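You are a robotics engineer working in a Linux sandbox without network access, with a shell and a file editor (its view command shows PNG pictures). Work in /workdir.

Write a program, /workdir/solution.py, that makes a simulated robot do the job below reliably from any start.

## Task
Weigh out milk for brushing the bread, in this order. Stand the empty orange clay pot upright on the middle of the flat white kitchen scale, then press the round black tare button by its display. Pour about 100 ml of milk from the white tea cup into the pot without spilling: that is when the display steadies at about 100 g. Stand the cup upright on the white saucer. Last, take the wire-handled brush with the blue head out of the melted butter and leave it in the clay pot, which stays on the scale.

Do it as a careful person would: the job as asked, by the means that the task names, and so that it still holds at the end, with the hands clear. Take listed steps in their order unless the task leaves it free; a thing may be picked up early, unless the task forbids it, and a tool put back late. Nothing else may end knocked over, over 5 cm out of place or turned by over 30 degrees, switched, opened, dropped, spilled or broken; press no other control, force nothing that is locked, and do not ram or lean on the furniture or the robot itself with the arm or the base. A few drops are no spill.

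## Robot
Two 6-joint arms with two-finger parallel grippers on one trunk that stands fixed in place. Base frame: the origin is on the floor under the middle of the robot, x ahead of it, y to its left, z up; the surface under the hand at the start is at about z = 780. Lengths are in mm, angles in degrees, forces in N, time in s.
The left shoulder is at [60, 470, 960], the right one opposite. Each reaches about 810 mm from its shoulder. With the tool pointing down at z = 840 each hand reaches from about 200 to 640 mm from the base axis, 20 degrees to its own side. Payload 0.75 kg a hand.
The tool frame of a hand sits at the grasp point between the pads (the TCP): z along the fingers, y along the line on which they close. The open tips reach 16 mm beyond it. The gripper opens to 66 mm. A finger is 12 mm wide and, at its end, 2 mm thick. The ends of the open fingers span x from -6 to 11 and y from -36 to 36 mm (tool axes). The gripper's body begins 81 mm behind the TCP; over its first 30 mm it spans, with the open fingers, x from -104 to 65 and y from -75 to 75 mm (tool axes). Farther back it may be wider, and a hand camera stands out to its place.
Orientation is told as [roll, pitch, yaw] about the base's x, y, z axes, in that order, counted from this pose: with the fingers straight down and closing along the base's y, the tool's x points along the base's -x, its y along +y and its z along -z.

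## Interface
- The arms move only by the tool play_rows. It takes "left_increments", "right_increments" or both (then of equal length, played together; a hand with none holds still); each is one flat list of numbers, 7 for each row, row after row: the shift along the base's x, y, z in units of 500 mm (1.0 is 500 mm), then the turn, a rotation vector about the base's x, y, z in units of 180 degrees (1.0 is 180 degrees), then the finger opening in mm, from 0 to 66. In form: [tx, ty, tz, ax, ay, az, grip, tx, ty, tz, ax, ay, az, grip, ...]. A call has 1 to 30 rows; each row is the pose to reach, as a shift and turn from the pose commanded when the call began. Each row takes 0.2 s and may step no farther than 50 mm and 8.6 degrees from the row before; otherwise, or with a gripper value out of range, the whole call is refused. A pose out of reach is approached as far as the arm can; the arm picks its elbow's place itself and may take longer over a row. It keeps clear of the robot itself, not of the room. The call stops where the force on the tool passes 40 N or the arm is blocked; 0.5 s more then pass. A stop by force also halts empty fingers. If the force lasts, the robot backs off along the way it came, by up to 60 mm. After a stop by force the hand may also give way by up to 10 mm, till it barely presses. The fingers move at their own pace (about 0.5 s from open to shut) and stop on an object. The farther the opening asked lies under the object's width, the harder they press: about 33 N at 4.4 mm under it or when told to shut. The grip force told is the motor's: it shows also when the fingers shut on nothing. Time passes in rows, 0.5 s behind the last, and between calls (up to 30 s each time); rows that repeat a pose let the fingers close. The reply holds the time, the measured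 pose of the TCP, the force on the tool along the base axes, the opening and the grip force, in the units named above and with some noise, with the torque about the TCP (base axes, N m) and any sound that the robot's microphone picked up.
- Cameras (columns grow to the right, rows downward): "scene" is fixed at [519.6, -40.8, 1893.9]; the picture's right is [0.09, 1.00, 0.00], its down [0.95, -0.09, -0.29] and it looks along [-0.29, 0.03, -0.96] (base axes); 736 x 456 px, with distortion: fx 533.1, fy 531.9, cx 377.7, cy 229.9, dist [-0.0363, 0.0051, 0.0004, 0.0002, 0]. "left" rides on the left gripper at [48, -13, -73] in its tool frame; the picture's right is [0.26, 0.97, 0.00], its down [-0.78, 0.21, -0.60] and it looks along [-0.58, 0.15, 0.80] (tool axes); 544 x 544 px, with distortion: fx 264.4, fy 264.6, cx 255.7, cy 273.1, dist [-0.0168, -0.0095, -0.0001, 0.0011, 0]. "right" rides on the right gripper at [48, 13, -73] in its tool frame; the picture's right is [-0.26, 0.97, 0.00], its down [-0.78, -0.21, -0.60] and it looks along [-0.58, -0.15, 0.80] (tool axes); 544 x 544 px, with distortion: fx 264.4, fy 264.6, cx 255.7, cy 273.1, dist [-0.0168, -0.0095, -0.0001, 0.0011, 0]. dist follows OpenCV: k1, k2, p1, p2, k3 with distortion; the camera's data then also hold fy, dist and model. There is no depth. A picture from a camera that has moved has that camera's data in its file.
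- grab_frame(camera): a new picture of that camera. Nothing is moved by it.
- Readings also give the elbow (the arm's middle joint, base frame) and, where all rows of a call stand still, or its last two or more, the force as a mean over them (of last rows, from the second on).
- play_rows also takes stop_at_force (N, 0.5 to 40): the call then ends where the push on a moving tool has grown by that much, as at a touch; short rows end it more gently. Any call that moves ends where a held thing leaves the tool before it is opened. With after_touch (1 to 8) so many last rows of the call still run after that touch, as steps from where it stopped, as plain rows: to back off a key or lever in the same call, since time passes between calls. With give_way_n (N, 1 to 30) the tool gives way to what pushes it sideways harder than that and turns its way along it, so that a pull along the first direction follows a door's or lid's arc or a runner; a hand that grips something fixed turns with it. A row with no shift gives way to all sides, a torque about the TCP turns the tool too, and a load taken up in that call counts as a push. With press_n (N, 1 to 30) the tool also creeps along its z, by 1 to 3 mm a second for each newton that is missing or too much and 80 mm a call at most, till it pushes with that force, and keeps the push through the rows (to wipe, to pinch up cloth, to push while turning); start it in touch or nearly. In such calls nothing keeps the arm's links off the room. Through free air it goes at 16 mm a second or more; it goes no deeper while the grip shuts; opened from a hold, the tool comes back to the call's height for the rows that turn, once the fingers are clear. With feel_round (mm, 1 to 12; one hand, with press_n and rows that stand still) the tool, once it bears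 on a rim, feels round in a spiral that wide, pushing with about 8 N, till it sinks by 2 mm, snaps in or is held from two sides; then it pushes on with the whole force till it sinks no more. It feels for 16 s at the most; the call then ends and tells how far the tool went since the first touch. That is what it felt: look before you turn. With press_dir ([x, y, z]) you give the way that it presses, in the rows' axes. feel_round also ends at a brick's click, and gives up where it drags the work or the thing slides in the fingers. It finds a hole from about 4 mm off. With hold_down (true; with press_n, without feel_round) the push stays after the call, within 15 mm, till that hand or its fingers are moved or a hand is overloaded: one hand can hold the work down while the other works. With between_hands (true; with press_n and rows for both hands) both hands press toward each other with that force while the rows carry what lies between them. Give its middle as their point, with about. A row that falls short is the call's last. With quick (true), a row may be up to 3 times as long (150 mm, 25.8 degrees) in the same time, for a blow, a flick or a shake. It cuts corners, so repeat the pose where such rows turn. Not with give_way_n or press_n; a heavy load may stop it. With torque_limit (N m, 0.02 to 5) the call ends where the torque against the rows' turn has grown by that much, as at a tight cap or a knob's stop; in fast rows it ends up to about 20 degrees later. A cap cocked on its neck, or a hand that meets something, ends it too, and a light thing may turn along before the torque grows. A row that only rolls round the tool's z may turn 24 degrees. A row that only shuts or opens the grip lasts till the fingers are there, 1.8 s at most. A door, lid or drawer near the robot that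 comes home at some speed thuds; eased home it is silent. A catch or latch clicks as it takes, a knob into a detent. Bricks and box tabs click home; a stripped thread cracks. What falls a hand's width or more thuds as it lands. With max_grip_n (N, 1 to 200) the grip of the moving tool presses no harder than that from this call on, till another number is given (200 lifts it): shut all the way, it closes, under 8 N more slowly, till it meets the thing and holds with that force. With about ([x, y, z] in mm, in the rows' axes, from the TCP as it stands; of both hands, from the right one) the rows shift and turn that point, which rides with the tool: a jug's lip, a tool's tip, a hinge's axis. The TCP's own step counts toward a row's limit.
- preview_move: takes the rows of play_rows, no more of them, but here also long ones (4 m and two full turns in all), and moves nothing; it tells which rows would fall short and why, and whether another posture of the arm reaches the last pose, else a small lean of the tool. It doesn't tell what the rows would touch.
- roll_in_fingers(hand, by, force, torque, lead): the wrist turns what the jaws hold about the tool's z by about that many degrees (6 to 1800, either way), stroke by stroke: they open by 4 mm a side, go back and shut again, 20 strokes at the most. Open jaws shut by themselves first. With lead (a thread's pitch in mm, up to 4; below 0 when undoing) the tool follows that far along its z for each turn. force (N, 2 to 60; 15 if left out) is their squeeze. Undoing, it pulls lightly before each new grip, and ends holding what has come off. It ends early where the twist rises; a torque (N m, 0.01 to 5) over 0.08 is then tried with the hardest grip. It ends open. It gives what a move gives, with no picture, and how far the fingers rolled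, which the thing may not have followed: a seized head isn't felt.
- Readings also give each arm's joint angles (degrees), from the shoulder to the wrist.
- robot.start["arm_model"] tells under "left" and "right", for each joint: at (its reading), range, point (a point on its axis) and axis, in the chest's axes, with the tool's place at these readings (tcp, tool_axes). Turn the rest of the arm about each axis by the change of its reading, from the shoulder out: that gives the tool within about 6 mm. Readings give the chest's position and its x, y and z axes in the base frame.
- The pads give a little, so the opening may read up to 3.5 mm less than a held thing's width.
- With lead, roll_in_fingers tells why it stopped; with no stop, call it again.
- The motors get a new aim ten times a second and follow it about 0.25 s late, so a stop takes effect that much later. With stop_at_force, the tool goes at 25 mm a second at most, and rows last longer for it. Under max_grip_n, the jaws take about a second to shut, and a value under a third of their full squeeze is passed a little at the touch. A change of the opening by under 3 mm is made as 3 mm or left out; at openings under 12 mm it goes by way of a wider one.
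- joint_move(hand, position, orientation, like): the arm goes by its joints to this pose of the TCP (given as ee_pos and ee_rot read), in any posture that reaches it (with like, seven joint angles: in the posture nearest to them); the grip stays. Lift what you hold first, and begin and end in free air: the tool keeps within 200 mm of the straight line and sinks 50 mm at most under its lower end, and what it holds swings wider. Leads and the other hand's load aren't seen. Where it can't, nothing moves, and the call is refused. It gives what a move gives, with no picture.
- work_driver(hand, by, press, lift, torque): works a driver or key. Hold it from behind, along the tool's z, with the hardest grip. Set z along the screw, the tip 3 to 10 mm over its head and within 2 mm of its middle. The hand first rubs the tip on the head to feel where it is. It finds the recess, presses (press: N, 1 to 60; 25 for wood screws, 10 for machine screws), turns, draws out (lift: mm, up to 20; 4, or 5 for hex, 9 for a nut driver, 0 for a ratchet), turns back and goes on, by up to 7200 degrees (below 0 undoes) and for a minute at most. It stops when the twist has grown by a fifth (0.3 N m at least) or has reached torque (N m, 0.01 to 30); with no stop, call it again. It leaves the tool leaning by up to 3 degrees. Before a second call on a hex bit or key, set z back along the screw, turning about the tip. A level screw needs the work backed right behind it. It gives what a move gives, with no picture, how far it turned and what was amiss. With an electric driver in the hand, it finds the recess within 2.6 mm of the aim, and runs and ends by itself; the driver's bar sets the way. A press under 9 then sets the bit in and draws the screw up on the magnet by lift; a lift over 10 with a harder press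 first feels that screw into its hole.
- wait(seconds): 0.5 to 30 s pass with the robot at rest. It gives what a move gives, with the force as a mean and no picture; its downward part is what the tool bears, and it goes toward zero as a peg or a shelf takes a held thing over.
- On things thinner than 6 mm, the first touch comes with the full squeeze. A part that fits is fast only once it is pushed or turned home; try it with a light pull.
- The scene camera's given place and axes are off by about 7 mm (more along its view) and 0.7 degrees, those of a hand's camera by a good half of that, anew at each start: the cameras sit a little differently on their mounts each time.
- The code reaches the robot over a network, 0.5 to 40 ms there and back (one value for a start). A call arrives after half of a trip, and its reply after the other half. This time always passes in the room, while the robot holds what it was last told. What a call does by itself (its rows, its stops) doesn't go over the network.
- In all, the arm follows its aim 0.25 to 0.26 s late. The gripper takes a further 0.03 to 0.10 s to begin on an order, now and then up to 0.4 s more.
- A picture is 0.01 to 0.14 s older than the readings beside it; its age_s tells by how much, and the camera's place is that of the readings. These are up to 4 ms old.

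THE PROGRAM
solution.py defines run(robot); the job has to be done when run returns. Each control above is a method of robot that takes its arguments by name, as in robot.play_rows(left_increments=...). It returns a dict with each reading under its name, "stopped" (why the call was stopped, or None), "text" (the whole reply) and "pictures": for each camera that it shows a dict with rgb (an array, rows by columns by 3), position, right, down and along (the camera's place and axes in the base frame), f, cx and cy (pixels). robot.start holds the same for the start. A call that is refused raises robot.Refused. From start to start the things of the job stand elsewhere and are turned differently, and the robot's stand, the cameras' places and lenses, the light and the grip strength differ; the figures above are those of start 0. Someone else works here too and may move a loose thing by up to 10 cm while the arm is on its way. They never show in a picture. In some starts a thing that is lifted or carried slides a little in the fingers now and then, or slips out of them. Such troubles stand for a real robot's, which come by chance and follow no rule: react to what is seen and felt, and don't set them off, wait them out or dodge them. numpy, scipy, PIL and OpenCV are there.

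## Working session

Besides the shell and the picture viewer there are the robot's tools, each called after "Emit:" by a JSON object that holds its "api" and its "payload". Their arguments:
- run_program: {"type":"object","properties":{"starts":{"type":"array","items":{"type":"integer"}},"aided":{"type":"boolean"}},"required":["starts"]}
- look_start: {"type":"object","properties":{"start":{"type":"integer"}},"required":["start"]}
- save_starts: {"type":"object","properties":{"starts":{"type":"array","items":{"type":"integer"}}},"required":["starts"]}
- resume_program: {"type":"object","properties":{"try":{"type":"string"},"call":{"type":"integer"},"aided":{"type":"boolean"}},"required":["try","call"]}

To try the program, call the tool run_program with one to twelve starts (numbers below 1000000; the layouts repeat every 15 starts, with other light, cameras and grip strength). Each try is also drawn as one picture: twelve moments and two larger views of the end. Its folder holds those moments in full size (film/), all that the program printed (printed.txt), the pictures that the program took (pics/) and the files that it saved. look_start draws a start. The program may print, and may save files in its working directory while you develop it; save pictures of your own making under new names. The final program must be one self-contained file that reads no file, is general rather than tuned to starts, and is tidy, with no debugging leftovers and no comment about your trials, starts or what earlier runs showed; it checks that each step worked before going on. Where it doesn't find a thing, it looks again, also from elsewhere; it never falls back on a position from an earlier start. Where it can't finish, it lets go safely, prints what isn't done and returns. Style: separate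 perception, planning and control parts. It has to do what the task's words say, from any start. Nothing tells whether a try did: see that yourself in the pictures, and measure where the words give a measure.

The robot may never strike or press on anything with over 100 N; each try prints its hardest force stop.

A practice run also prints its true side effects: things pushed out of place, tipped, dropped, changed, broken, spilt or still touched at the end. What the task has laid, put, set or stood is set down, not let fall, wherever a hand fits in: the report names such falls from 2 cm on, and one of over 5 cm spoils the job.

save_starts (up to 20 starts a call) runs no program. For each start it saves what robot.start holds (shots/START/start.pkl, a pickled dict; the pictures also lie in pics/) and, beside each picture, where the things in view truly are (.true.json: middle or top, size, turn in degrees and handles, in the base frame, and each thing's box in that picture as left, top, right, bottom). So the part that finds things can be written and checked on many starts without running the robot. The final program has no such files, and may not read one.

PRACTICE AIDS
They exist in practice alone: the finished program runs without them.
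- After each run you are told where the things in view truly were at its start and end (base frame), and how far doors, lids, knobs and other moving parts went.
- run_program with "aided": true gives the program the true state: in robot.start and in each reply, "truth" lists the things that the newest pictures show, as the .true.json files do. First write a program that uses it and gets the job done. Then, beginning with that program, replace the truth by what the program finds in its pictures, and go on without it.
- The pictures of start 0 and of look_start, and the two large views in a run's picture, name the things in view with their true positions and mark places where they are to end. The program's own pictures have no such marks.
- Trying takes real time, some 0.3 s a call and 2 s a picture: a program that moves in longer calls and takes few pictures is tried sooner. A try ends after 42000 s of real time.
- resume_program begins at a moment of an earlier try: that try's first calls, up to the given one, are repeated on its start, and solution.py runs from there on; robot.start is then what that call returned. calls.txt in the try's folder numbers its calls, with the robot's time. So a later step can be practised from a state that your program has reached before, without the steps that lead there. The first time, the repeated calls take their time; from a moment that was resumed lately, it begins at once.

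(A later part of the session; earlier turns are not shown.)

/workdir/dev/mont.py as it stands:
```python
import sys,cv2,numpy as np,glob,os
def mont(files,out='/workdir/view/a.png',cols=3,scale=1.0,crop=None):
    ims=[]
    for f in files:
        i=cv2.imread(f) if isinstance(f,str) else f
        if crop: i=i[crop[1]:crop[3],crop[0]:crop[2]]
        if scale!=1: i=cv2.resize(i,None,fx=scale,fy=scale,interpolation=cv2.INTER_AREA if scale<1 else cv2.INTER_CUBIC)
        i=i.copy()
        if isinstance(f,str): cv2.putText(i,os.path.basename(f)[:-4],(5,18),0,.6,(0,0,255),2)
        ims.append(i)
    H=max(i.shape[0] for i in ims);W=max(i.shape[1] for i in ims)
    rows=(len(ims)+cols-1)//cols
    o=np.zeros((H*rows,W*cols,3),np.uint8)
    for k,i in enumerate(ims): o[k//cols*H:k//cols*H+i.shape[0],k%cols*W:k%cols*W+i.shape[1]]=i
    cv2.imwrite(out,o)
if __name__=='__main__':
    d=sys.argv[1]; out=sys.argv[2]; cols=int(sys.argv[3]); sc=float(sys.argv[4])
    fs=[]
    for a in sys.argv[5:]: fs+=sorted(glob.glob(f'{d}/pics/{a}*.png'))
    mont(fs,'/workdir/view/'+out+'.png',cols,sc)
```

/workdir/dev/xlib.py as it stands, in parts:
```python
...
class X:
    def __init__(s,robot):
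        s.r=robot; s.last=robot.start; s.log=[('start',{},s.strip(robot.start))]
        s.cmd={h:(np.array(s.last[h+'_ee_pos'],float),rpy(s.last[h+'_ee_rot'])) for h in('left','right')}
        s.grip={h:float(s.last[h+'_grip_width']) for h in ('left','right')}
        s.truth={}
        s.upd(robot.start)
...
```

View /workdir/view/a.png

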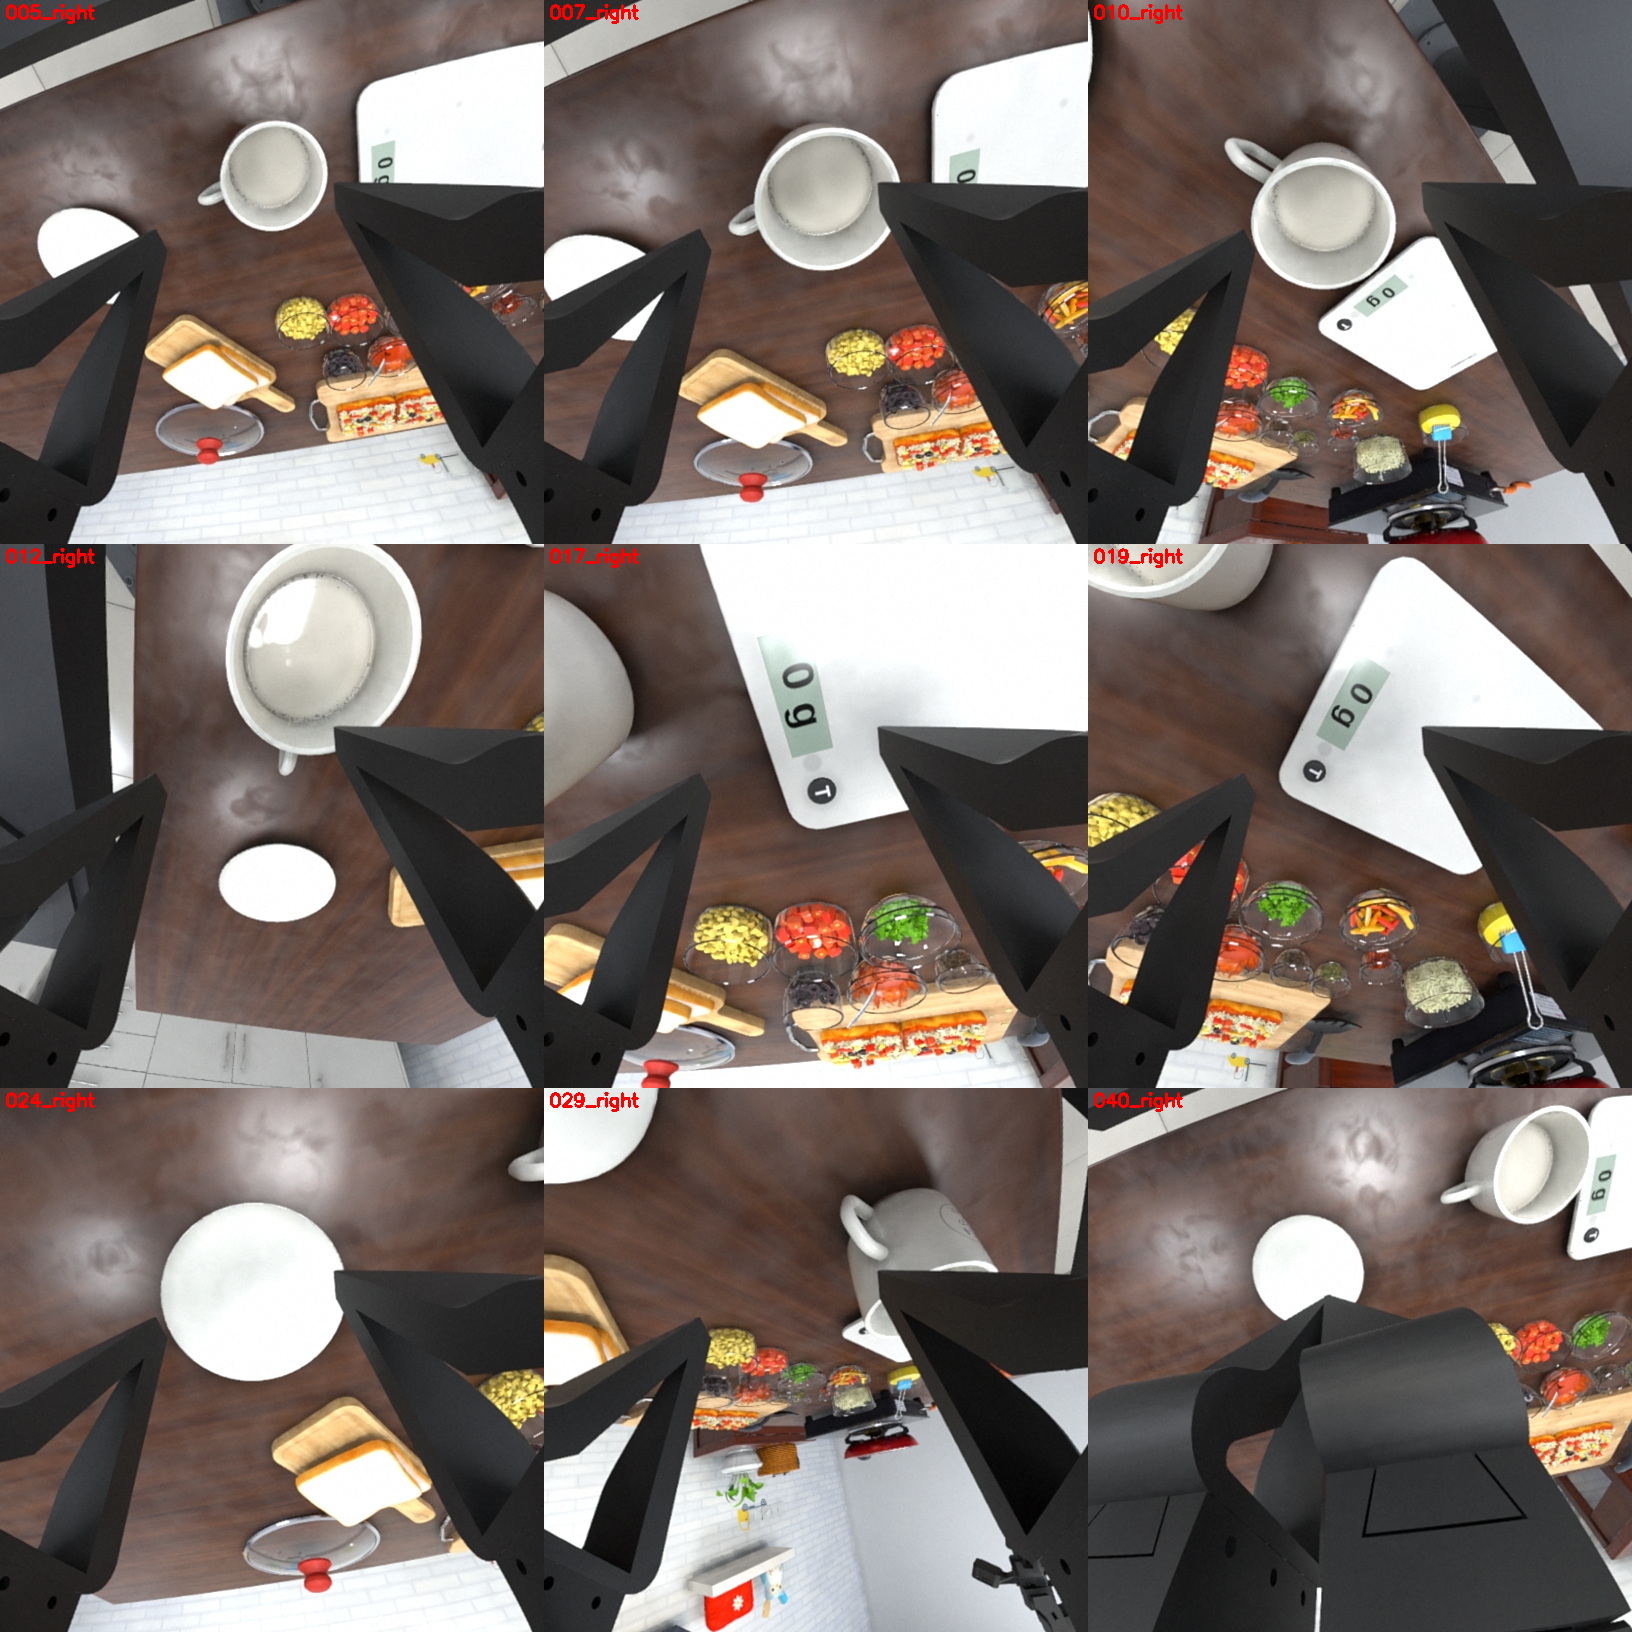

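View /workdir/view/b.png

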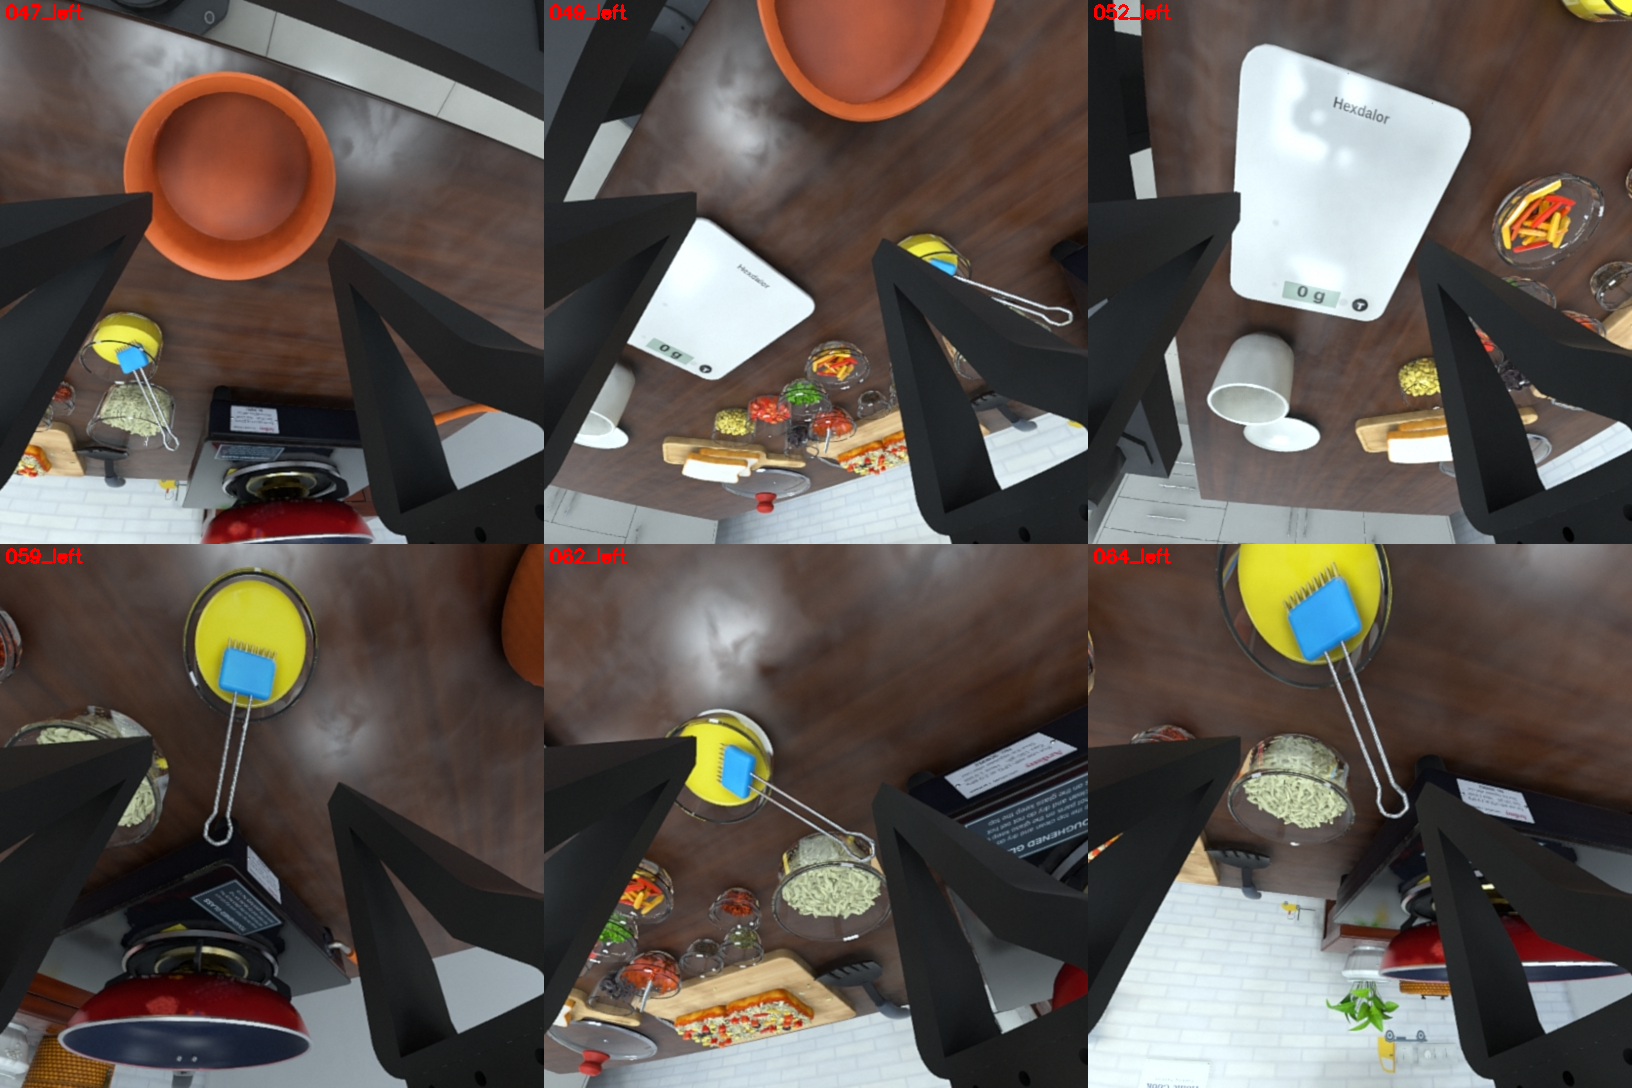

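```bash
cd /workdir/dev; cat > cal0.py <<'EOF'
import pickle,numpy as np,cv2
from scipy.spatial.transform import Rotation as Rot
from scipy.optimize import least_squares
from scipy import ndimage as ni
from mont import mont
def load(run):
    L=pickle.load(open(f'/workdir/runs/{run}/log.pkl','rb')); out=[]; last=None
    for k,(n,a,d) in enumerate(L):
        if 'left_ee_pos' in d: last=d
        for c,p in d.get('pictures',{}).items(): out.append((k,c,p,last))
    return L,out
def proj(p,X,R=None,t=None):
    if R is None: R=np.array([p['right'],p['down'],p['along']]).T; t=np.array(p['position'])
    Y=(X-t)@R; z=np.maximum(Y[:,2],1); x=Y[:,0]/z;y=Y[:,1]/z; r2=np.minimum(x*x+y*y,3); k1,k2,p1,p2,k3=p['dist']
    s=1+k1*r2+k2*r2*r2
    return np.c_[p['f']*(x*s+2*p1*x*y+p2*(r2+2*x*x))+p['cx'],p['fy']*(y*s+p1*(r2+2*y*y)+2*p2*x*y)+p['cy']]
def circ(c,r,z,n=60):
    a=np.arange(n)*2*np.pi/n; return np.c_[c[0]+r*np.cos(a),c[1]+r*np.sin(a),np.full(n,z)]
def rrect(c,hx,hy,r,z,step=6):
    P=[]
    for k,(sx,sy) in enumerate([(1,1),(-1,1),(-1,-1),(1,-1)]):
        for a in np.linspace(0,np.pi/2,8)+k*np.pi/2: P.append([c[0]+sx*(hx-r)+r*np.cos(a),c[1]+sy*(hy-r)+r*np.sin(a)])
    P=np.array(P+[P[0]]); s=np.r_[0,np.cumsum(np.linalg.norm(np.diff(P,axis=0),axis=1))]
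    u=np.linspace(0,s[-1],int(s[-1]/step),endpoint=False)
    return np.c_[np.interp(u,s,P[:,0]),np.interp(u,s,P[:,1]),np.full(len(u),z)]
if __name__=='__main__':
    L,P=load('002_start0')
    M=[circ((272,298),59,843),circ((322,-221),43,865),circ((377,-440),70,796),rrect((360,0),85,110,18,798),circ((415,-86),7,801,12),circ((480,220),38,823)]
    ims=[]
    for k,c,p,l in P:
        im=p['rgb'][:,:,::-1].copy()
        for m in M:
            for u in proj(p,m): 
                if abs(u).max()<2000: cv2.circle(im,tuple(int(round(v)) for v in u),1,(0,255,0),-1)
        cv2.putText(im,str(k),(5,20),0,.8,(0,0,255),2)
        if c!='scene': ims.append(im)
    mont([ims[i] for i in (0,2,3,5,6,8,9,11,20,21,22,25)],cols=4,scale=.75)
EOF
python3 cal0.py
```

```text
(no output)
```

View /workdir/view/a.png

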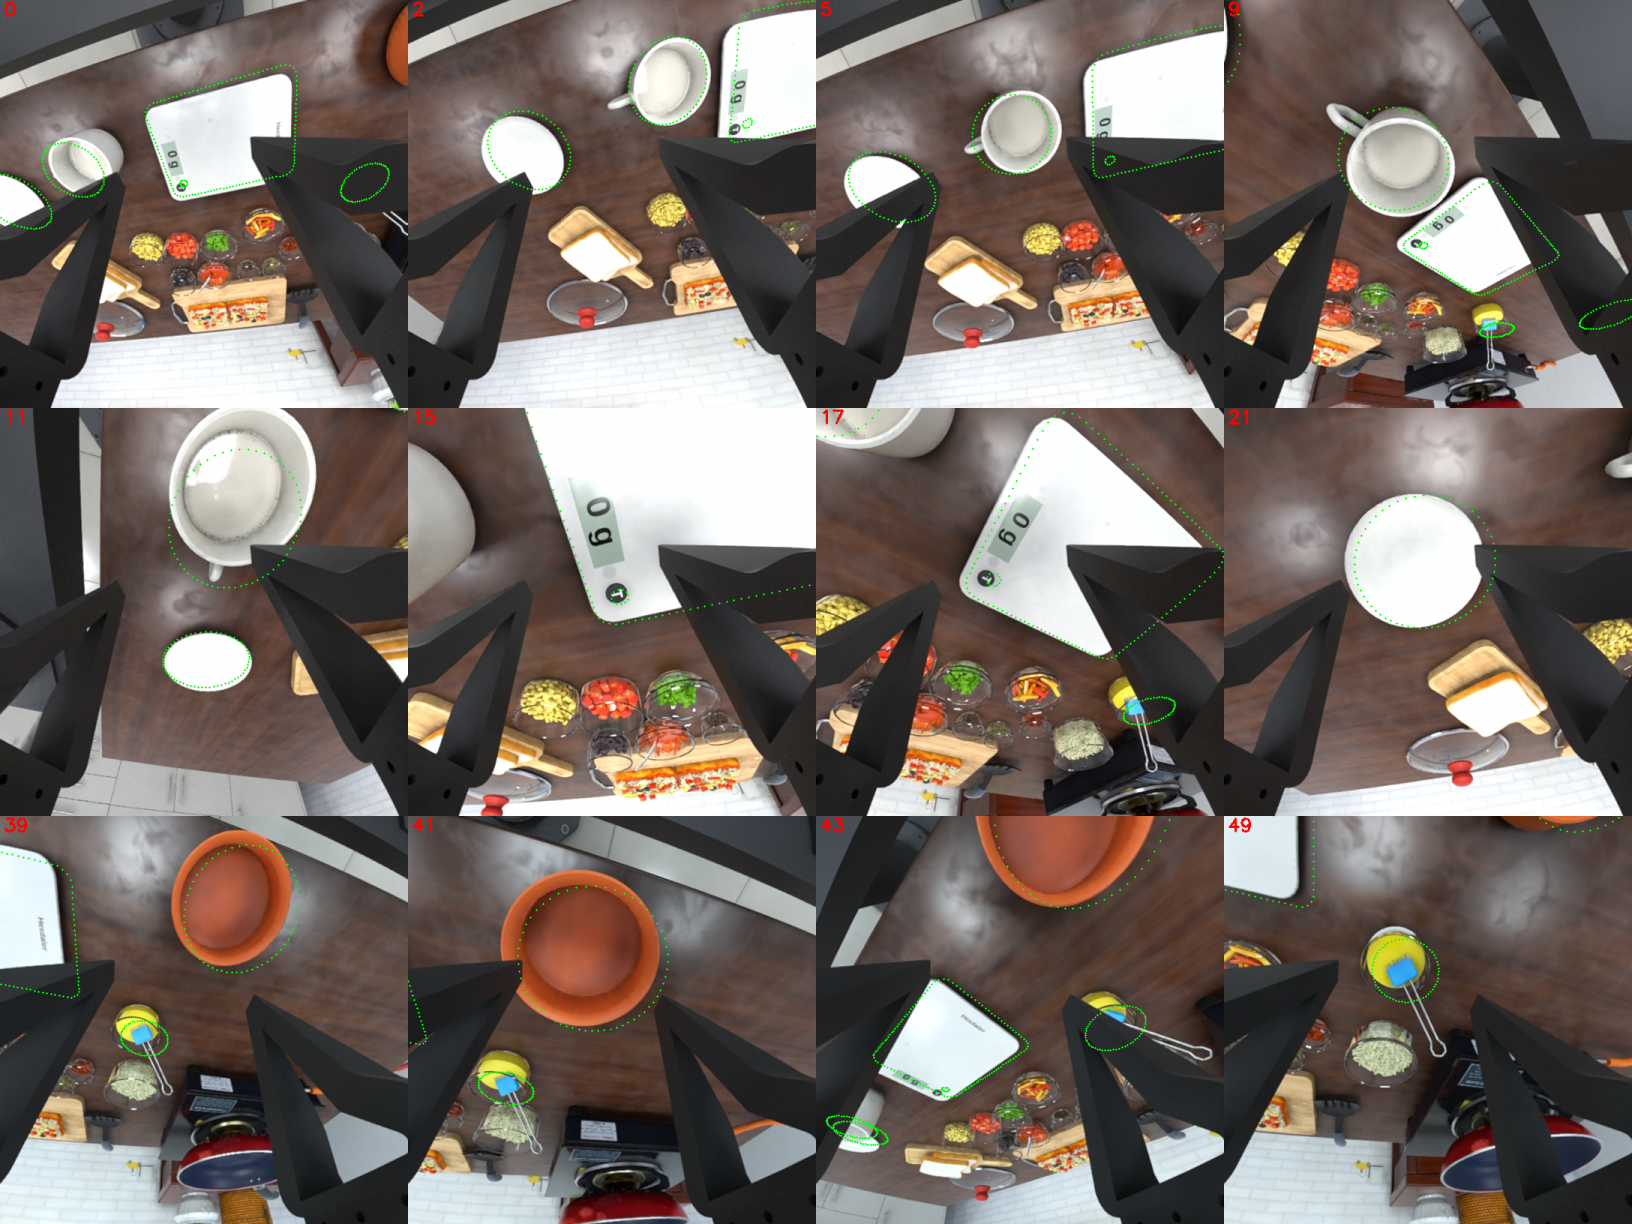

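```bash
cd /workdir/dev; cat > cal1.py <<'EOF'
from cal0 import *
import sys
R0=np.diag([-1.,1,-1])
def rpy(r): return Rot.from_euler('xyz',r,degrees=True).as_matrix()@R0
# bundle adjustment from SIFT matches + edges of known things
def fingermask(ims):
    m=np.max([i.astype(int)[...,0] for i in ims],axis=0)
    return m
def contours(T,g):
    cup=T['tea cup']; a=np.radians(cup['yaw']); cc=np.array(cup['centre'][:2])-g['cupoff']*np.array([np.cos(a),np.sin(a)])
    sc=np.array(T['kitchen scale']['centre'][:2]); b=T['kitchen scale tare button']['centre']
    return [('pot',circ(T['clay pot']['centre'],g['potr'],g['potz'])),('cup',circ(cc,g['cupr'],g['cupz'])),('saucer',circ(T['saucer']['top'],g['saur'],g['sauz'])),
      ('scale',rrect(sc,g['hx'],g['hy'],g['cr'],g['scz'],step=6)[:120] if 0 else rr2(sc,g)),('button',circ(b,g['br'],800,16))]
def rr2(c,g):
    P=[];hx,hy,r=g['hx'],g['hy'],g['cr']
    C=[(1,1),(-1,1),(-1,-1),(1,-1)]
    for k,(sx,sy) in enumerate(C):
        cc=np.array([c[0]+sx*(hx-r),c[1]+sy*(hy-r)]); 
        for a in np.linspace(0,np.pi/2,7)+k*np.pi/2: P.append(cc+r*np.array([np.cos(a),np.sin(a)]))
        nx,ny=C[(k+1)%4]; e=np.array([c[0]+nx*(hx-r),c[1]+ny*(hy-r)])+r*np.array([np.cos(a),np.sin(a)]); s=P[-1]
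        for f in np.linspace(0,1,24)[1:-1]: P.append(s+(e-s)*f)
    P=np.array(P); return np.c_[P,np.full(len(P),g['scz'])]
G0=dict(cupoff=18,potr=59,potz=842,cupr=43,cupz=864.5,saur=70,sauz=796,hx=85,hy=110,cr=18,scz=797,br=7)
def chan(rgb,n):
    f=rgb.astype(np.float32)
    if n=='pot': return (f[...,0]-f[...,2])*1.5
    if n=='button': return -f.mean(2)
    return f.min(2)
def search(p,C,R,t,reach,fm):
    out=[]
    for n,X in C:
        I=cv2.GaussianBlur(chan(p['rgb'],n),(0,0),.8)
        U=proj(p,X,R,t); tn=np.roll(U,-1,0)-np.roll(U,1,0); N=np.c_[tn[:,1],-tn[:,0]]; N/=np.linalg.norm(N,axis=1)[:,None]+1e-9
        if np.sum(N*(U-U.mean(0)))<0: N=-N
        s=np.arange(-reach,reach+.01,.5); S=U[:,None]+N[:,None]*s[None,:,None]
        v=ni.map_coordinates(I,[S[...,1],S[...,0]],order=1,mode='nearest'); d=-(v[:,2:]-v[:,:-2]); k=d.argmax(1); i=np.arange(len(U))
        kk=np.clip(k,1,d.shape[1]-2); den=d[i,kk-1]-2*d[i,kk]+d[i,kk+1]; off=np.clip(np.where(den<0,.5*(d[i,kk-1]-d[i,kk+1])/np.minimum(den,-1e-6),0),-1,1)
        E=U+N*(s[kk+1]+.5*off)[:,None]; H,W=I.shape
        Y=(X-t)@R
        ok=(d[i,k]>(25 if n!='cup' else 25))&(k==kk)&(E[:,0]>3)&(E[:,1]>3)&(E[:,0]<W-4)&(E[:,1]<H-4)&(Y[:,2]>20)&(np.hypot(Y[:,0],Y[:,1])<1.5*Y[:,2])
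        Ei=np.clip(E.round().astype(int),0,[W-1,H-1]); ok&=~fm[Ei[:,1],Ei[:,0]]
        out.append((ok,E,N))
    return out
def pose(p,x):
    R=np.array([p['right'],p['down'],p['along']]).T; R=Rot.from_matrix(R).as_matrix(); return Rot.from_rotvec(np.radians(x[:3])).as_matrix()@R,np.array(p['position'])+x[3:]
def res(p,C,x,E):
    R,t=pose(p,x); return np.concatenate([np.sum((proj(p,X[ok],R,t)-e[ok])*N[ok],1) for (n,X),(ok,e,N) in zip(C,E)])
def study(run,g=G0,opt=False):
    L,P=load(run); T={t['name']:t for n,a,d in L[::-1] for t in d.get('truth',[]) if not(t['name']=='saucer' and 'top' not in t)}
    P=[v for v in P if v[1]!='scene' and v[3][v[1]+'_grip_width']>64]
    FM={}
    for c in('left','right'):
        st=np.array([v[2]['rgb'][...,0] for v in P if v[1]==c]).astype(np.float32); m=(np.percentile(st,90,axis=0)<np.percentile(st,50)*1.0)&(st.std(0)<25)
        m=cv2.morphologyEx(m.astype(np.uint8),cv2.MORPH_OPEN,np.ones((3,3))); FM[c]=cv2.dilate(m,np.ones((13,13)))>0
    C=contours(T,g); XS=[];ES=[]
    for k,c,p,l in P:
        best=None
        rs=np.random.RandomState(0)
        for tr in range(6):
            x=np.zeros(6) if tr==0 else np.r_[rs.randn(3)*2,rs.randn(3)*4]
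            for reach in(25,16,10,6,4,3):
                E=search(p,C,*pose(p,x),reach,FM[c])
                x=least_squares(lambda x:np.r_[res(p,C,x,E),x/np.array([4,4,4,15,15,15])*.5],x,loss='cauchy',f_scale=reach/6,max_nfev=12).x
            r=res(p,C,x,E); sc=np.sum(np.exp(-r*r/2))
            if best is None or sc>best[0]: best=(sc,x,E)
        XS.append(best[1]);ES.append(best[2])
    if opt:
        keys=['cupoff','potr','cupr','saur','sauz','cr','scz','br']
        for it in range(2):
            def f(v):
                gg=dict(g,**dict(zip(keys,v))); CC=contours(T,gg); X=v[len(keys):].reshape(-1,6)
                return np.concatenate([np.r_[res(q[2],CC,x,E),x/np.array([4,4,4,15,15,15])*.5] for q,x,E in zip(P,X,ES)])
            v=least_squares(f,np.r_[[g[k] for k in keys],np.ravel(XS)],loss='cauchy',f_scale=.5,max_nfev=12).x
            g=dict(g,**dict(zip(keys,v))); XS=v[len(keys):].reshape(-1,6); C=contours(T,g); print({k:round(float(v),1) for k,v in g.items()})
            ES=[search(q[2],C,*pose(q[2],x),3,FM[q[1]]) for q,x in zip(P,XS)]
    ims=[];out=[]
    for (k,c,p,l),x,E in zip(P,XS,ES):
        r=res(p,C,x,E); J=np.array([(res(p,C,x+1e-3*e,E)-r)/1e-3 for e in np.eye(6)]).T; J=J[abs(r)<1]
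        H=J.T@J/.3**2+np.diag(1/np.array([4,4,4,15,15,15.])**2); sd=np.sqrt(np.diag(np.linalg.inv(H)))
        R,t=pose(p,x); tcp=np.array(l[c+'_ee_pos']); dt=t+Rot.from_rotvec(np.radians(x[:3])).apply(tcp-p['position'])-tcp
        print(k,c,'tcp',tcp,'rot',np.round(l[c+'_ee_rot']),'dR',x[:3].round(1),'dTCP',dt.round(1),'n',(abs(r)<1).sum(),len(r),'sd',sd[:3].max().round(2),sd[3:].max().round(1))
        out.append(dict(k=k,c=c,l=l,x=x,H=H,R=R,t=t,p=p))
        im=p['rgb'][:,:,::-1].copy()
        for n,m in C:
            for u in proj(p,m,R,t):
                if abs(u).max()<2000: cv2.circle(im,tuple(int(round(v)) for v in u),1,(0,255,0),-1)
        cv2.putText(im,str(k),(5,20),0,.8,(0,0,255),2); ims.append(im)
    mont(ims[:25],cols=5,scale=.5)
    pickle.dump(out,open(f'/workdir/dev/cal_{run}.pkl','wb'))
if __name__=='__main__': study(sys.argv[1],opt=len(sys.argv)>2)
EOF
time python3 cal1.py 002_start0 1
```

```text
{'cupoff': 17.6, 'potr': 60.0, 'potz': 842.0, 'cupr': 44.1, 'cupz': 864.5, 'saur': 70.4, 'sauz': 792.7, 'hx': 85.0, 'hy': 110.0, 'cr': 20.7, 'scz': 796.6, 'br': 8.5}
{'cupoff': 17.7, 'potr': 61.0, 'potz': 842.0, 'cupr': 44.2, 'cupz': 864.5, 'saur': 70.4, 'sauz': 791.8, 'hx': 85.0, 'hy': 110.0, 'cr': 20.8, 'scz': 797.0, 'br': 8.9}
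0 right tcp [ 288.2  -32.5 1046.1] rot [-1.  0.  0.] dR [1.2 2.5 1.3] dTCP [ 4.1 -1.7  2.3] n 154 155 sd 0.07 0.4
0 left tcp [ 383.9  312.9 1094.3] rot [0. 0. 0.] dR [2.9 0.9 0.8] dTCP [8.6 3.4 2.3] n 56 56 sd 0.2 1.2
2 right tcp [ 330.8 -300.7 1051.2] rot [0. 1. 0.] dR [2.3 2.3 0.7] dTCP [4.  3.3 1.7] n 160 162 sd 0.05 0.3
5 right tcp [ 298.8 -222.4 1009.9] rot [ 1. -0.  0.] dR [1.8 2.4 0.3] dTCP [3.3 2.  2.2] n 122 122 sd 0.06 0.3
7 right tcp [ 299.6 -221.7  941.9] rot [ 1. -1. -0.] dR [ 1.9  2.3 -0.2] dTCP [3.4 1.9 2.5] n 90 90 sd 0.05 0.2
9 right tcp [ 297.2 -222.9  937. ] rot [ 1.  0. 60.] dR [ 1.2  2.1 -0.1] dTCP [-1.4  6.3  2.6] n 132 149 sd 0.06 0.1
11 right tcp [ 298.7 -241.2  930.4] rot [ -0.  -1. -60.] dR [ 2.   2.4 -0.1] dTCP [ 3.5 -3.8  1.7] n 104 104 sd 0.11 0.3
13 right tcp [328.8 -84.4 935.9] rot [ 0. -0. -0.] dR [1.4 2.3 0.3] dTCP [4.  0.1 2.3] n 114 118 sd 0.05 0.2
15 right tcp [376.1 -92.5 866.4] rot [0. 0. 0.] dR [ 1.3  3.9 -0.3] dTCP [7.4 0.8 4. ] n 52 52 sd 0.41 0.9
17 right tcp [374.6 -92.2 913.6] rot [ 1.  3. 45.] dR [1.1 2.9 0.3] dTCP [2.1 4.6 3.8] n 104 109 sd 0.06 0.2
19 right tcp [ 338.2 -329.2  952. ] rot [ 1.  1. 30.] dR [ 2.1  2.  -0.2] dTCP [2.2 6.6 1.5] n 81 81 sd 0.05 0.2
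21 right tcp [ 338.2 -440.6  908.1] rot [1. 1. 0.] dR [2.3 1.5 0.2] dTCP [5.7 4.8 0.9] n 50 50 sd 3.75 5.2
23 right tcp [ 333.7 -333.7  957.6] rot [-29.   0.   0.] dR [2.  3.2 0.1] dTCP [ 0.8  0.6 -2. ] n 62 63 sd 0.29 0.8
25 right tcp [ 339.1 -331.5  911.4] rot [  1. -31.  61.] dR [ 2.   0.7 -0.4] dTCP [3.  5.  6.9] n 66 68 sd 0.04 0.2
27 right tcp [ 327.  -401.1 1056.8] rot [1. 0. 0.] dR [2.6 1.4 0.7] dTCP [3.8 5.5 1.9] n 142 151 sd 0.05 0.3
37 right tcp [ 327.7 -401.8 1057.8] rot [ 1. -0. -0.] dR [2.6 1.5 0.7] dTCP [4.  5.2 1.6] n 142 152 sd 0.05 0.3
39 left tcp [299.5 249.9 997.4] rot [ 1.  1. -0.] dR [ 2.8 -0.5  0.4] dTCP [4.5 4.8 1. ] n 87 87 sd 0.16 0.7
41 left tcp [257.2 298.4 921.8] rot [ 1.  1. -0.] dR [ 2.3 -0.6  0.2] dTCP [3.2 6.8 0.3] n 55 55 sd 3.85 4.1
43 left tcp [299.3 203.5 953.2] rot [ -0.  -1. -60.] dR [ 2.2 -0.5  0.2] dTCP [ 8.5  1.3 -0.7] n 152 156 sd 0.06 0.2
45 left tcp [349.2  53.6 947. ] rot [ -1.  -0. -90.] dR [ 2.  -1.3  0.5] dTCP [ 6.  -1.  -3.3] n 202 205 sd 0.04 0.2
47 left tcp [329.4   3.3 949.5] rot [ 0. -0. -0.] dR [ 1.9 -1.   0.7] dTCP [ 4.   6.9 -3.1] n 89 89 sd 0.13 0.6
49 left tcp [438.6 218.6 967.4] rot [1. 1. 0.] dR [3.2 0.1 0.2] dTCP [ 5.9  1.8 -1.8] n 26 26 sd 0.56 2.7
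51 left tcp [496.2 239.6 930.8] rot [ 0. -1. 44.] dR [-0.  0.  0.] dTCP [0. 0. 0.] n 0 0 sd 4.0 15.0
53 left tcp [477.2 280.7 916.5] rot [ -2.   2. -46.] dR [-0.  0. -0.] dTCP [0. 0. 0.] n 0 0 sd 4.0 15.0
55 left tcp [497.3 242.5 916.1] rot [  1. -18.  -0.] dR [ 0. -0.  0.] dTCP [0. 0. 0.] n 0 0 sd 4.0 15.0
57 left tcp [ 353.9  301.1 1045. ] rot [ 0.  0. -0.] dR [2.7 0.3 0.5] dTCP [6.3 4.9 1.9] n 67 67 sd 0.11 0.6
real	1m23.861s
user	1m25.170s
sys	0m0.222s
```

```bash
cd /workdir/dev; cat > cal2.py <<'EOF'
from cal1 import *
def fk(model,q):
    R=np.eye(3);t=np.zeros(3); AX=[];PT=[]
    for a0,p,ax,qq in zip(model['at'],model['point'],model['axis'],q):
        ax=np.array(ax);p=np.array(p); AX.append(R@ax);PT.append(R@p+t+[0,0,960])
        Q=Rot.from_rotvec(ax*np.radians(qq-a0)).as_matrix(); t=t+R@(p-Q@p); R=R@Q
    return R@np.array(model['tcp'])+t+[0,0,960],R@np.array(model['tool_axes']).T,np.array(AX),np.array(PT)
run=sys.argv[1]
L,P=load(run); AM=L[0][2]['arm_model']; D=pickle.load(open(f'cal_{run}.pkl','rb'))
for c in('left','right'):
  for mode in (0,1):
    DD=[d for d in D if d['c']==c and np.sqrt(np.diag(np.linalg.inv(d['H'])))[:3].max()<1]
    def pred(v,d):
        p,R,AX,PT=fk(AM[c],d['l'][c+'_joint angles']); cam=np.array(d['p']['position']); idx=[0,1,3,4,5,6]
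        dq=v[:6].copy()
        if mode:
            com=p-R[:,2]*110
            tq=np.array([np.cross(com-PT[i],[0,0,-1.])@AX[i] for i in idx])/300
            dq+=v[12:18]*tq
        w=sum(AX[i]*dq[j] for j,i in enumerate(idx))+R@v[6:9]
        t=sum(np.cross(AX[i]*np.radians(dq[j]),cam-PT[i]) for j,i in enumerate(idx))+R@v[9:12]
        return np.r_[w,t]
    pr=np.r_[[3]*6,[.4]*3,[3]*3,[2]*6]
    v=least_squares(lambda v:np.r_[np.concatenate([(pred(v,d)-d['x'])/np.sqrt(np.diag(np.linalg.inv(d['H']))+np.r_[[.1]*3,[.5]*3]**2) for d in DD]),v/pr],np.zeros(18),loss='soft_l1').x
    print(c,mode,'dq',v[:6].round(2),'mount',v[6:9].round(2),v[9:12].round(1),'sag',v[12:].round(2))
    E=np.array([pred(v,d)-d['x'] for d in DD]); print(' rms',np.sqrt((E**2).mean(0)).round(2), 'max',abs(E).max(0).round(1))
  e=[fk(AM[c],d['l'][c+'_joint angles'])[0]-d['l'][c+'_ee_pos'] for d in DD]; print('fk err',np.abs(e).max(0))
EOF
python3 cal2.py 002_start0
```

```text
left 0 dq [ 0.39  1.38 -1.25 -1.7   1.21  1.05] mount [-0.56 -0.1  -0.04] [-1.9  3.1 -2.4] sag [0. 0. 0. 0. 0. 0.]
 rms [0.33 0.25 0.13 1.59 2.06 0.98] max [0.7 0.5 0.2 3.4 3.9 2.2]
left 1 dq [ 0.4   1.95 -0.05 -1.71  0.93  1.07] mount [-0.48 -0.1  -0.04] [-1.6  3.3 -4.2] sag [-0.   -0.28 -1.07 -0.02 -0.13 -0.  ]
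 rms [0.32 0.22 0.13 1.4  2.01 1.05] max [0.6 0.4 0.2 2.5 3.9 2.4]
fk err [0.24871988 0.32598079 0.46061886]
right 0 dq [-0.97 -0.1  -0.08  2.46  0.61 -1.7 ] mount [-0.43  0.44 -0.05] [-6.7  1.1 -1.3] sag [0. 0. 0. 0. 0. 0.]
 rms [0.18 0.48 0.28 1.46 0.82 0.97] max [0.5 1.5 1.  3.9 1.9 2.9]
right 1 dq [-0.97  0.3   0.01  2.5   0.61 -1.72] mount [-0.4   0.36 -0.05] [-6.6  1.  -1.6] sag [ 0.   -0.28 -0.11  0.49 -0.13  0.  ]
 rms [0.21 0.48 0.27 1.44 0.8  0.74] max [0.5 1.6 1.  4.  2.1 2.1]
fk err [0.36872134 0.33675701 0.78737903]
```

View /workdir/view/a.png

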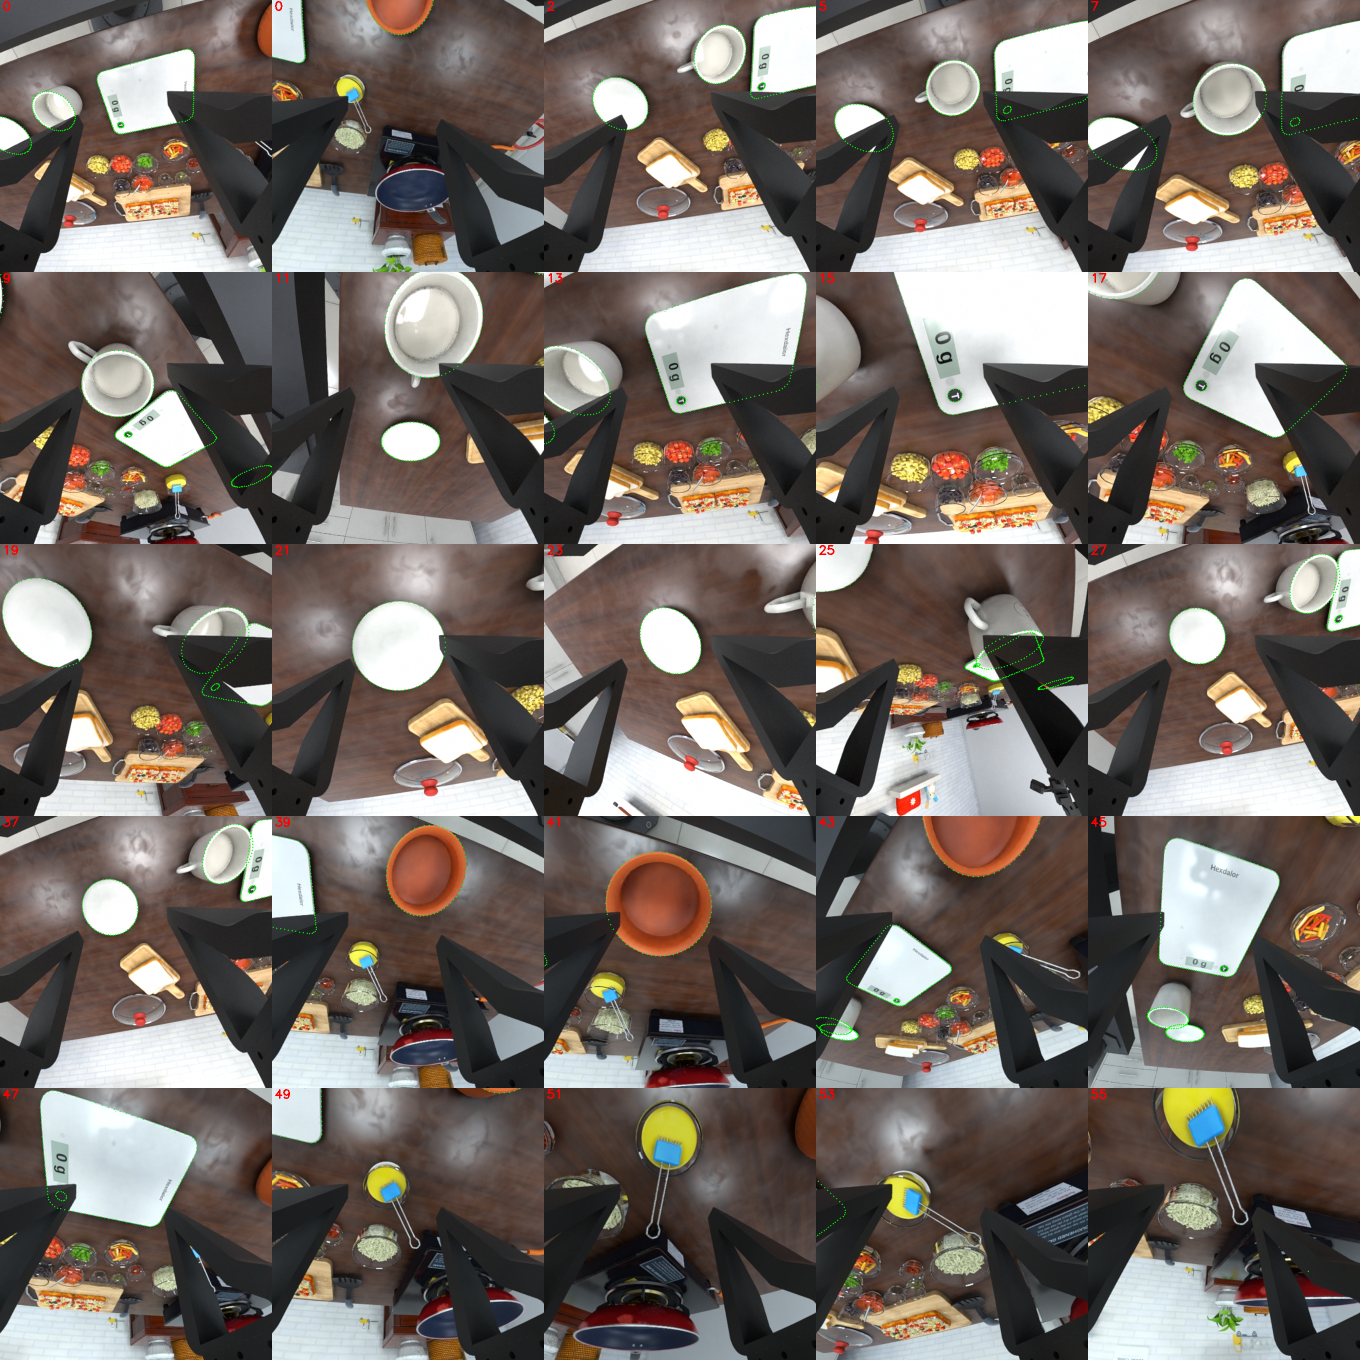

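```bash
cd /workdir/dev; cat > kin.py <<'EOF'
import numpy as np
from scipy.spatial.transform import Rotation as Rot
JOINTS=[0,1,3,4,5,6]
def turn(v): return Rot.from_rotvec(np.radians(v)).as_matrix()
def turn_of(R): return np.degrees(Rot.from_matrix(R).as_rotvec())
def rodr(a,ang):
    K=np.array([[0,-a[2],a[1]],[a[2],0,-a[0]],[-a[1],a[0],0]]); return np.eye(3)+np.sin(ang)*K+(1-np.cos(ang))*K@K
class Chain:
    def __init__(s,m,chest=(0,0,960)):
        s.at=np.array(m['at'])[JOINTS]; s.lim=np.array(m['range'])[JOINTS]; s.pt=np.array(m['point'])[JOINTS]+chest
        s.ax=np.array(m['axis'])[JOINTS]; s.ax/=np.linalg.norm(s.ax,axis=1)[:,None]; s.tcp=np.array(m['tcp'])+chest; s.R=Rot.from_matrix(np.array(m['tool_axes']).T).as_matrix()
    def fk(s,q):
        R=np.eye(3);t=np.zeros(3);A=[];P=[]
        for a0,p,a,v in zip(s.at,s.pt,s.ax,q):
            A.append(R@a);P.append(R@p+t);Q=rodr(a,np.radians(v-a0));t=t+R@(p-Q@p);R=R@Q
        return R@s.tcp+t,R@s.R,np.array(A),np.array(P)
    def ik(s,p,R,q):
        q=np.array(q,float)
        for i in range(40):
            p0,Ra,A,P=s.fk(q); e=np.r_[p-p0,np.radians(turn_of(R@Ra.T))*200]
            if np.linalg.norm(e)<.05: break
            J=np.r_[np.cross(A,p0-P).T,A.T*200]
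            d=np.degrees(np.linalg.solve(J.T@J+25*np.eye(6),J.T@e)); q+=d*min(1,20/np.abs(d).max())
        return q,np.linalg.norm(e)
EOF
cat > lag.py <<'EOF'
from kin import *
from cal1 import *
L,P=load(sys.argv[1]); S=L[0][2]; np.set_printoptions(suppress=True,precision=1,linewidth=200)
for h in('right','left'):
    C=Chain(S['arm_model'][h]); p=np.array(S[h+'_ee_pos']); R=rpy(S[h+'_ee_rot']); qp=np.array(S[h+'_joint angles'])[JOINTS]
    for n,a,d in L:
        if n=='play_rows' and h+'_increments' in a:
            r=np.reshape(a[h+'_increments'],(-1,7)); q=np.array(d[h+'_joint angles'])[JOINTS]
            k=max(0,len(r)-3)
            qb,_=C.ik(p+r[k,:3]*500,turn(r[k,3:6]*180)@R,q)
            p=p+r[-1,:3]*500;R=turn(r[-1,3:6]*180)@R; qc,e=C.ik(p,R,q)
            print(h,'move',qc-qp,'last',qc-qb,'lag',qc-q); qp=qc
EOF
python3 lag.py 002_start0
```

```text
right move [-30.3 -37.5  51.    0.  -14.3 -30.3] last [-4.3 -2.2  2.3  0.  -0.2 -4.3] lag [ 0.5 -0.6  0.8 -0.5 -1.   0.5]
right move [14.   6.3  2.6  0.  -8.9 14. ] last [ 3.3  2.   0.1  0.  -2.1  3.3] lag [ 0.5  1.6 -0.  -0.6 -0.3  0.5]
right move [ -0.    4.2   9.    0.  -13.2  -0. ] last [-0.   1.7  2.7  0.  -4.4 -0. ] lag [ 0.4  1.9 -0.  -0.5 -0.6  0.5]
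right move [  0.   0.  -0.  -0.   0. -60.] last [ 0.  0. -0. -0. -0. -6.] lag [ 0.8  1.   0.2 -1.4 -1.6  1.1]
right move [ -2.4  -2.5   3.1   0.1  -0.7 117.6] last [-0.1 -0.1  0.1 -0.  -0.   5.9] lag [-0.6  0.   0.1  1.2 -0.6 -0.8]
right move [ 11.5  25.3 -36.5  -0.   11.2 -48.5] last [ 0.8  2.9 -4.6 -0.   1.8 -5.2] lag [ 0.2  1.4 -1.2 -0.2  0.2 -0.1]
right move [-5.1  9.4 -2.  -0.  -7.4 -5.1] last [-1.6  3.4 -1.2 -0.  -2.2 -1.6] lag [ 0.2  1.9 -2.1 -0.3  0.2  0.4]
right move [  0.   -4.2  -6.7  -0.   10.9 -45. ] last [ 0.  -0.4 -1.1 -0.   1.4 -5.6] lag [ 0.5 -1.1 -1.6 -1.3 -0.1  0.8]
right move [-23.6 -35.5  46.9  -0.  -11.4  -8.6] last [-3.9 -3.2  3.2 -0.  -0.  -2.2] lag [ 0.6 -0.2  0.7 -1.4 -1.5  1.2]
right move [-20.5  -0.9  11.8   0.  -10.9   9.5] last [-4.4  0.6  1.6  0.  -2.2  1.6] lag [ 1.   0.8  0.9 -1.4 -2.3  2.3]
right move [ 34.5  12.7 -20.9 -22.4  29.1  40.3] last [ 5.2  4.2 -5.7 -2.6  7.2  4.4] lag [ 0.2  2.5 -1.3 -0.7 -0.1  0.8]
right move [ -27.5  -17.3   32.2   61.7  -50.8 -123. ] last [ -3.4   1.4   0.7   9.7   1.5 -15.3] lag [ 1.3  1.5  0.9  0.3 -3.3  0.5]
right move [  1.4  -5.1 -32.  -39.3  52.   91.2] last [-0.6  1.  -3.4 -0.8  4.8  4.4] lag [ 0.9  0.9  0.5 -1.2 -1.1  1.3]
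right move [-0.  0. -0.  0.  0. -0.] last [0. 0. 0. 0. 0. 0.] lag [ 0.9  0.9  0.6 -1.1 -1.2  0.9]
right move [ 0.  0. -0.  0.  0.  0.] last [0. 0. 0. 0. 0. 0.] lag [ 0.9  0.8  0.6 -1.  -1.2  0.9]
right move [-0.  0. -0.  0.  0. -0.] last [0. 0. 0. 0. 0. 0.] lag [ 0.9  0.8  0.6 -1.1 -1.2  0.9]
right move [ 0. -0.  0. -0. -0.  0.] last [0. 0. 0. 0. 0. 0.] lag [ 0.9  0.8  0.7 -1.  -1.2  0.9]
right move [0. 0. 0. 0. 0. 0.] last [0. 0. 0. 0. 0. 0.] lag [ 0.9  0.8  0.7 -1.  -1.2  0.9]
left move [ 16.6  -5.9  25.    0.1 -19.6  16.6] last [ 3.6 -0.3  3.9 -0.  -3.8  3.6] lag [-0.2 -0.9  0.5  0.2 -0.8 -0.2]
left move [ -1.8  -5.8  22.5   0.  -16.8  -1.8] last [-0.5 -1.   5.3  0.  -4.3 -0.5] lag [-0.4  0.   0.3  0.2 -1.3 -0.5]
left move [  7.7  14.9 -23.5  -0.    8.6 -52.3] last [ 0.6  1.6 -2.6 -0.   1.  -5.4] lag [ 0.6  1.1 -0.8 -0.5  0.2  0.4]
left move [  7.   28.6 -43.3  -0.   14.7 -23. ] last [ 0.9  5.6 -9.4 -0.   3.8 -4.1] lag [ 0.5  0.6 -1.6 -0.9  0.9  0.1]
left move [  4.7   8.4 -14.8   0.1   6.4  94.7] last [ 0.3  0.7 -1.2  0.   0.5  6.3] lag [-0.1  1.  -2.   0.6  1.   0.2]
left move [-26.8 -21.2  29.9  -0.   -8.6 -26.8] last [-3.4 -0.9  0.8 -0.   0.2 -3.4] lag [-0.4 -1.2 -0.6  0.3  0.5 -0.4]
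left move [-5.8 10.4 -7.   0.  -3.4 38.2] last [-0.7  1.4 -1.1 -0.  -0.3  4.8] lag [-0.5  0.5 -0.7  0.7 -0.1 -0.4]
left move [ -3.2  -7.1  11.6  -0.1  -4.5 -93.2] last [-0.2 -0.4  0.7 -0.  -0.3 -5.8] lag [ 0.3 -1.6 -0.1 -0.9 -0.4  0.5]
left move [  7.4  -3.7   8.2 -13.  -21.   59.7] last [ 1.1  0.1  0.4 -2.8 -1.5  7.9] lag [ 0.1 -1.2 -0.6 -0.1  0.   0.2]
left move [ -1.4 -23.8   6.   13.   34.4  -7.7] last [-0.3 -2.9 -0.   1.5  5.4 -0.4] lag [ 0.4 -1.   0.2  0.2  0.2  0.5]
```

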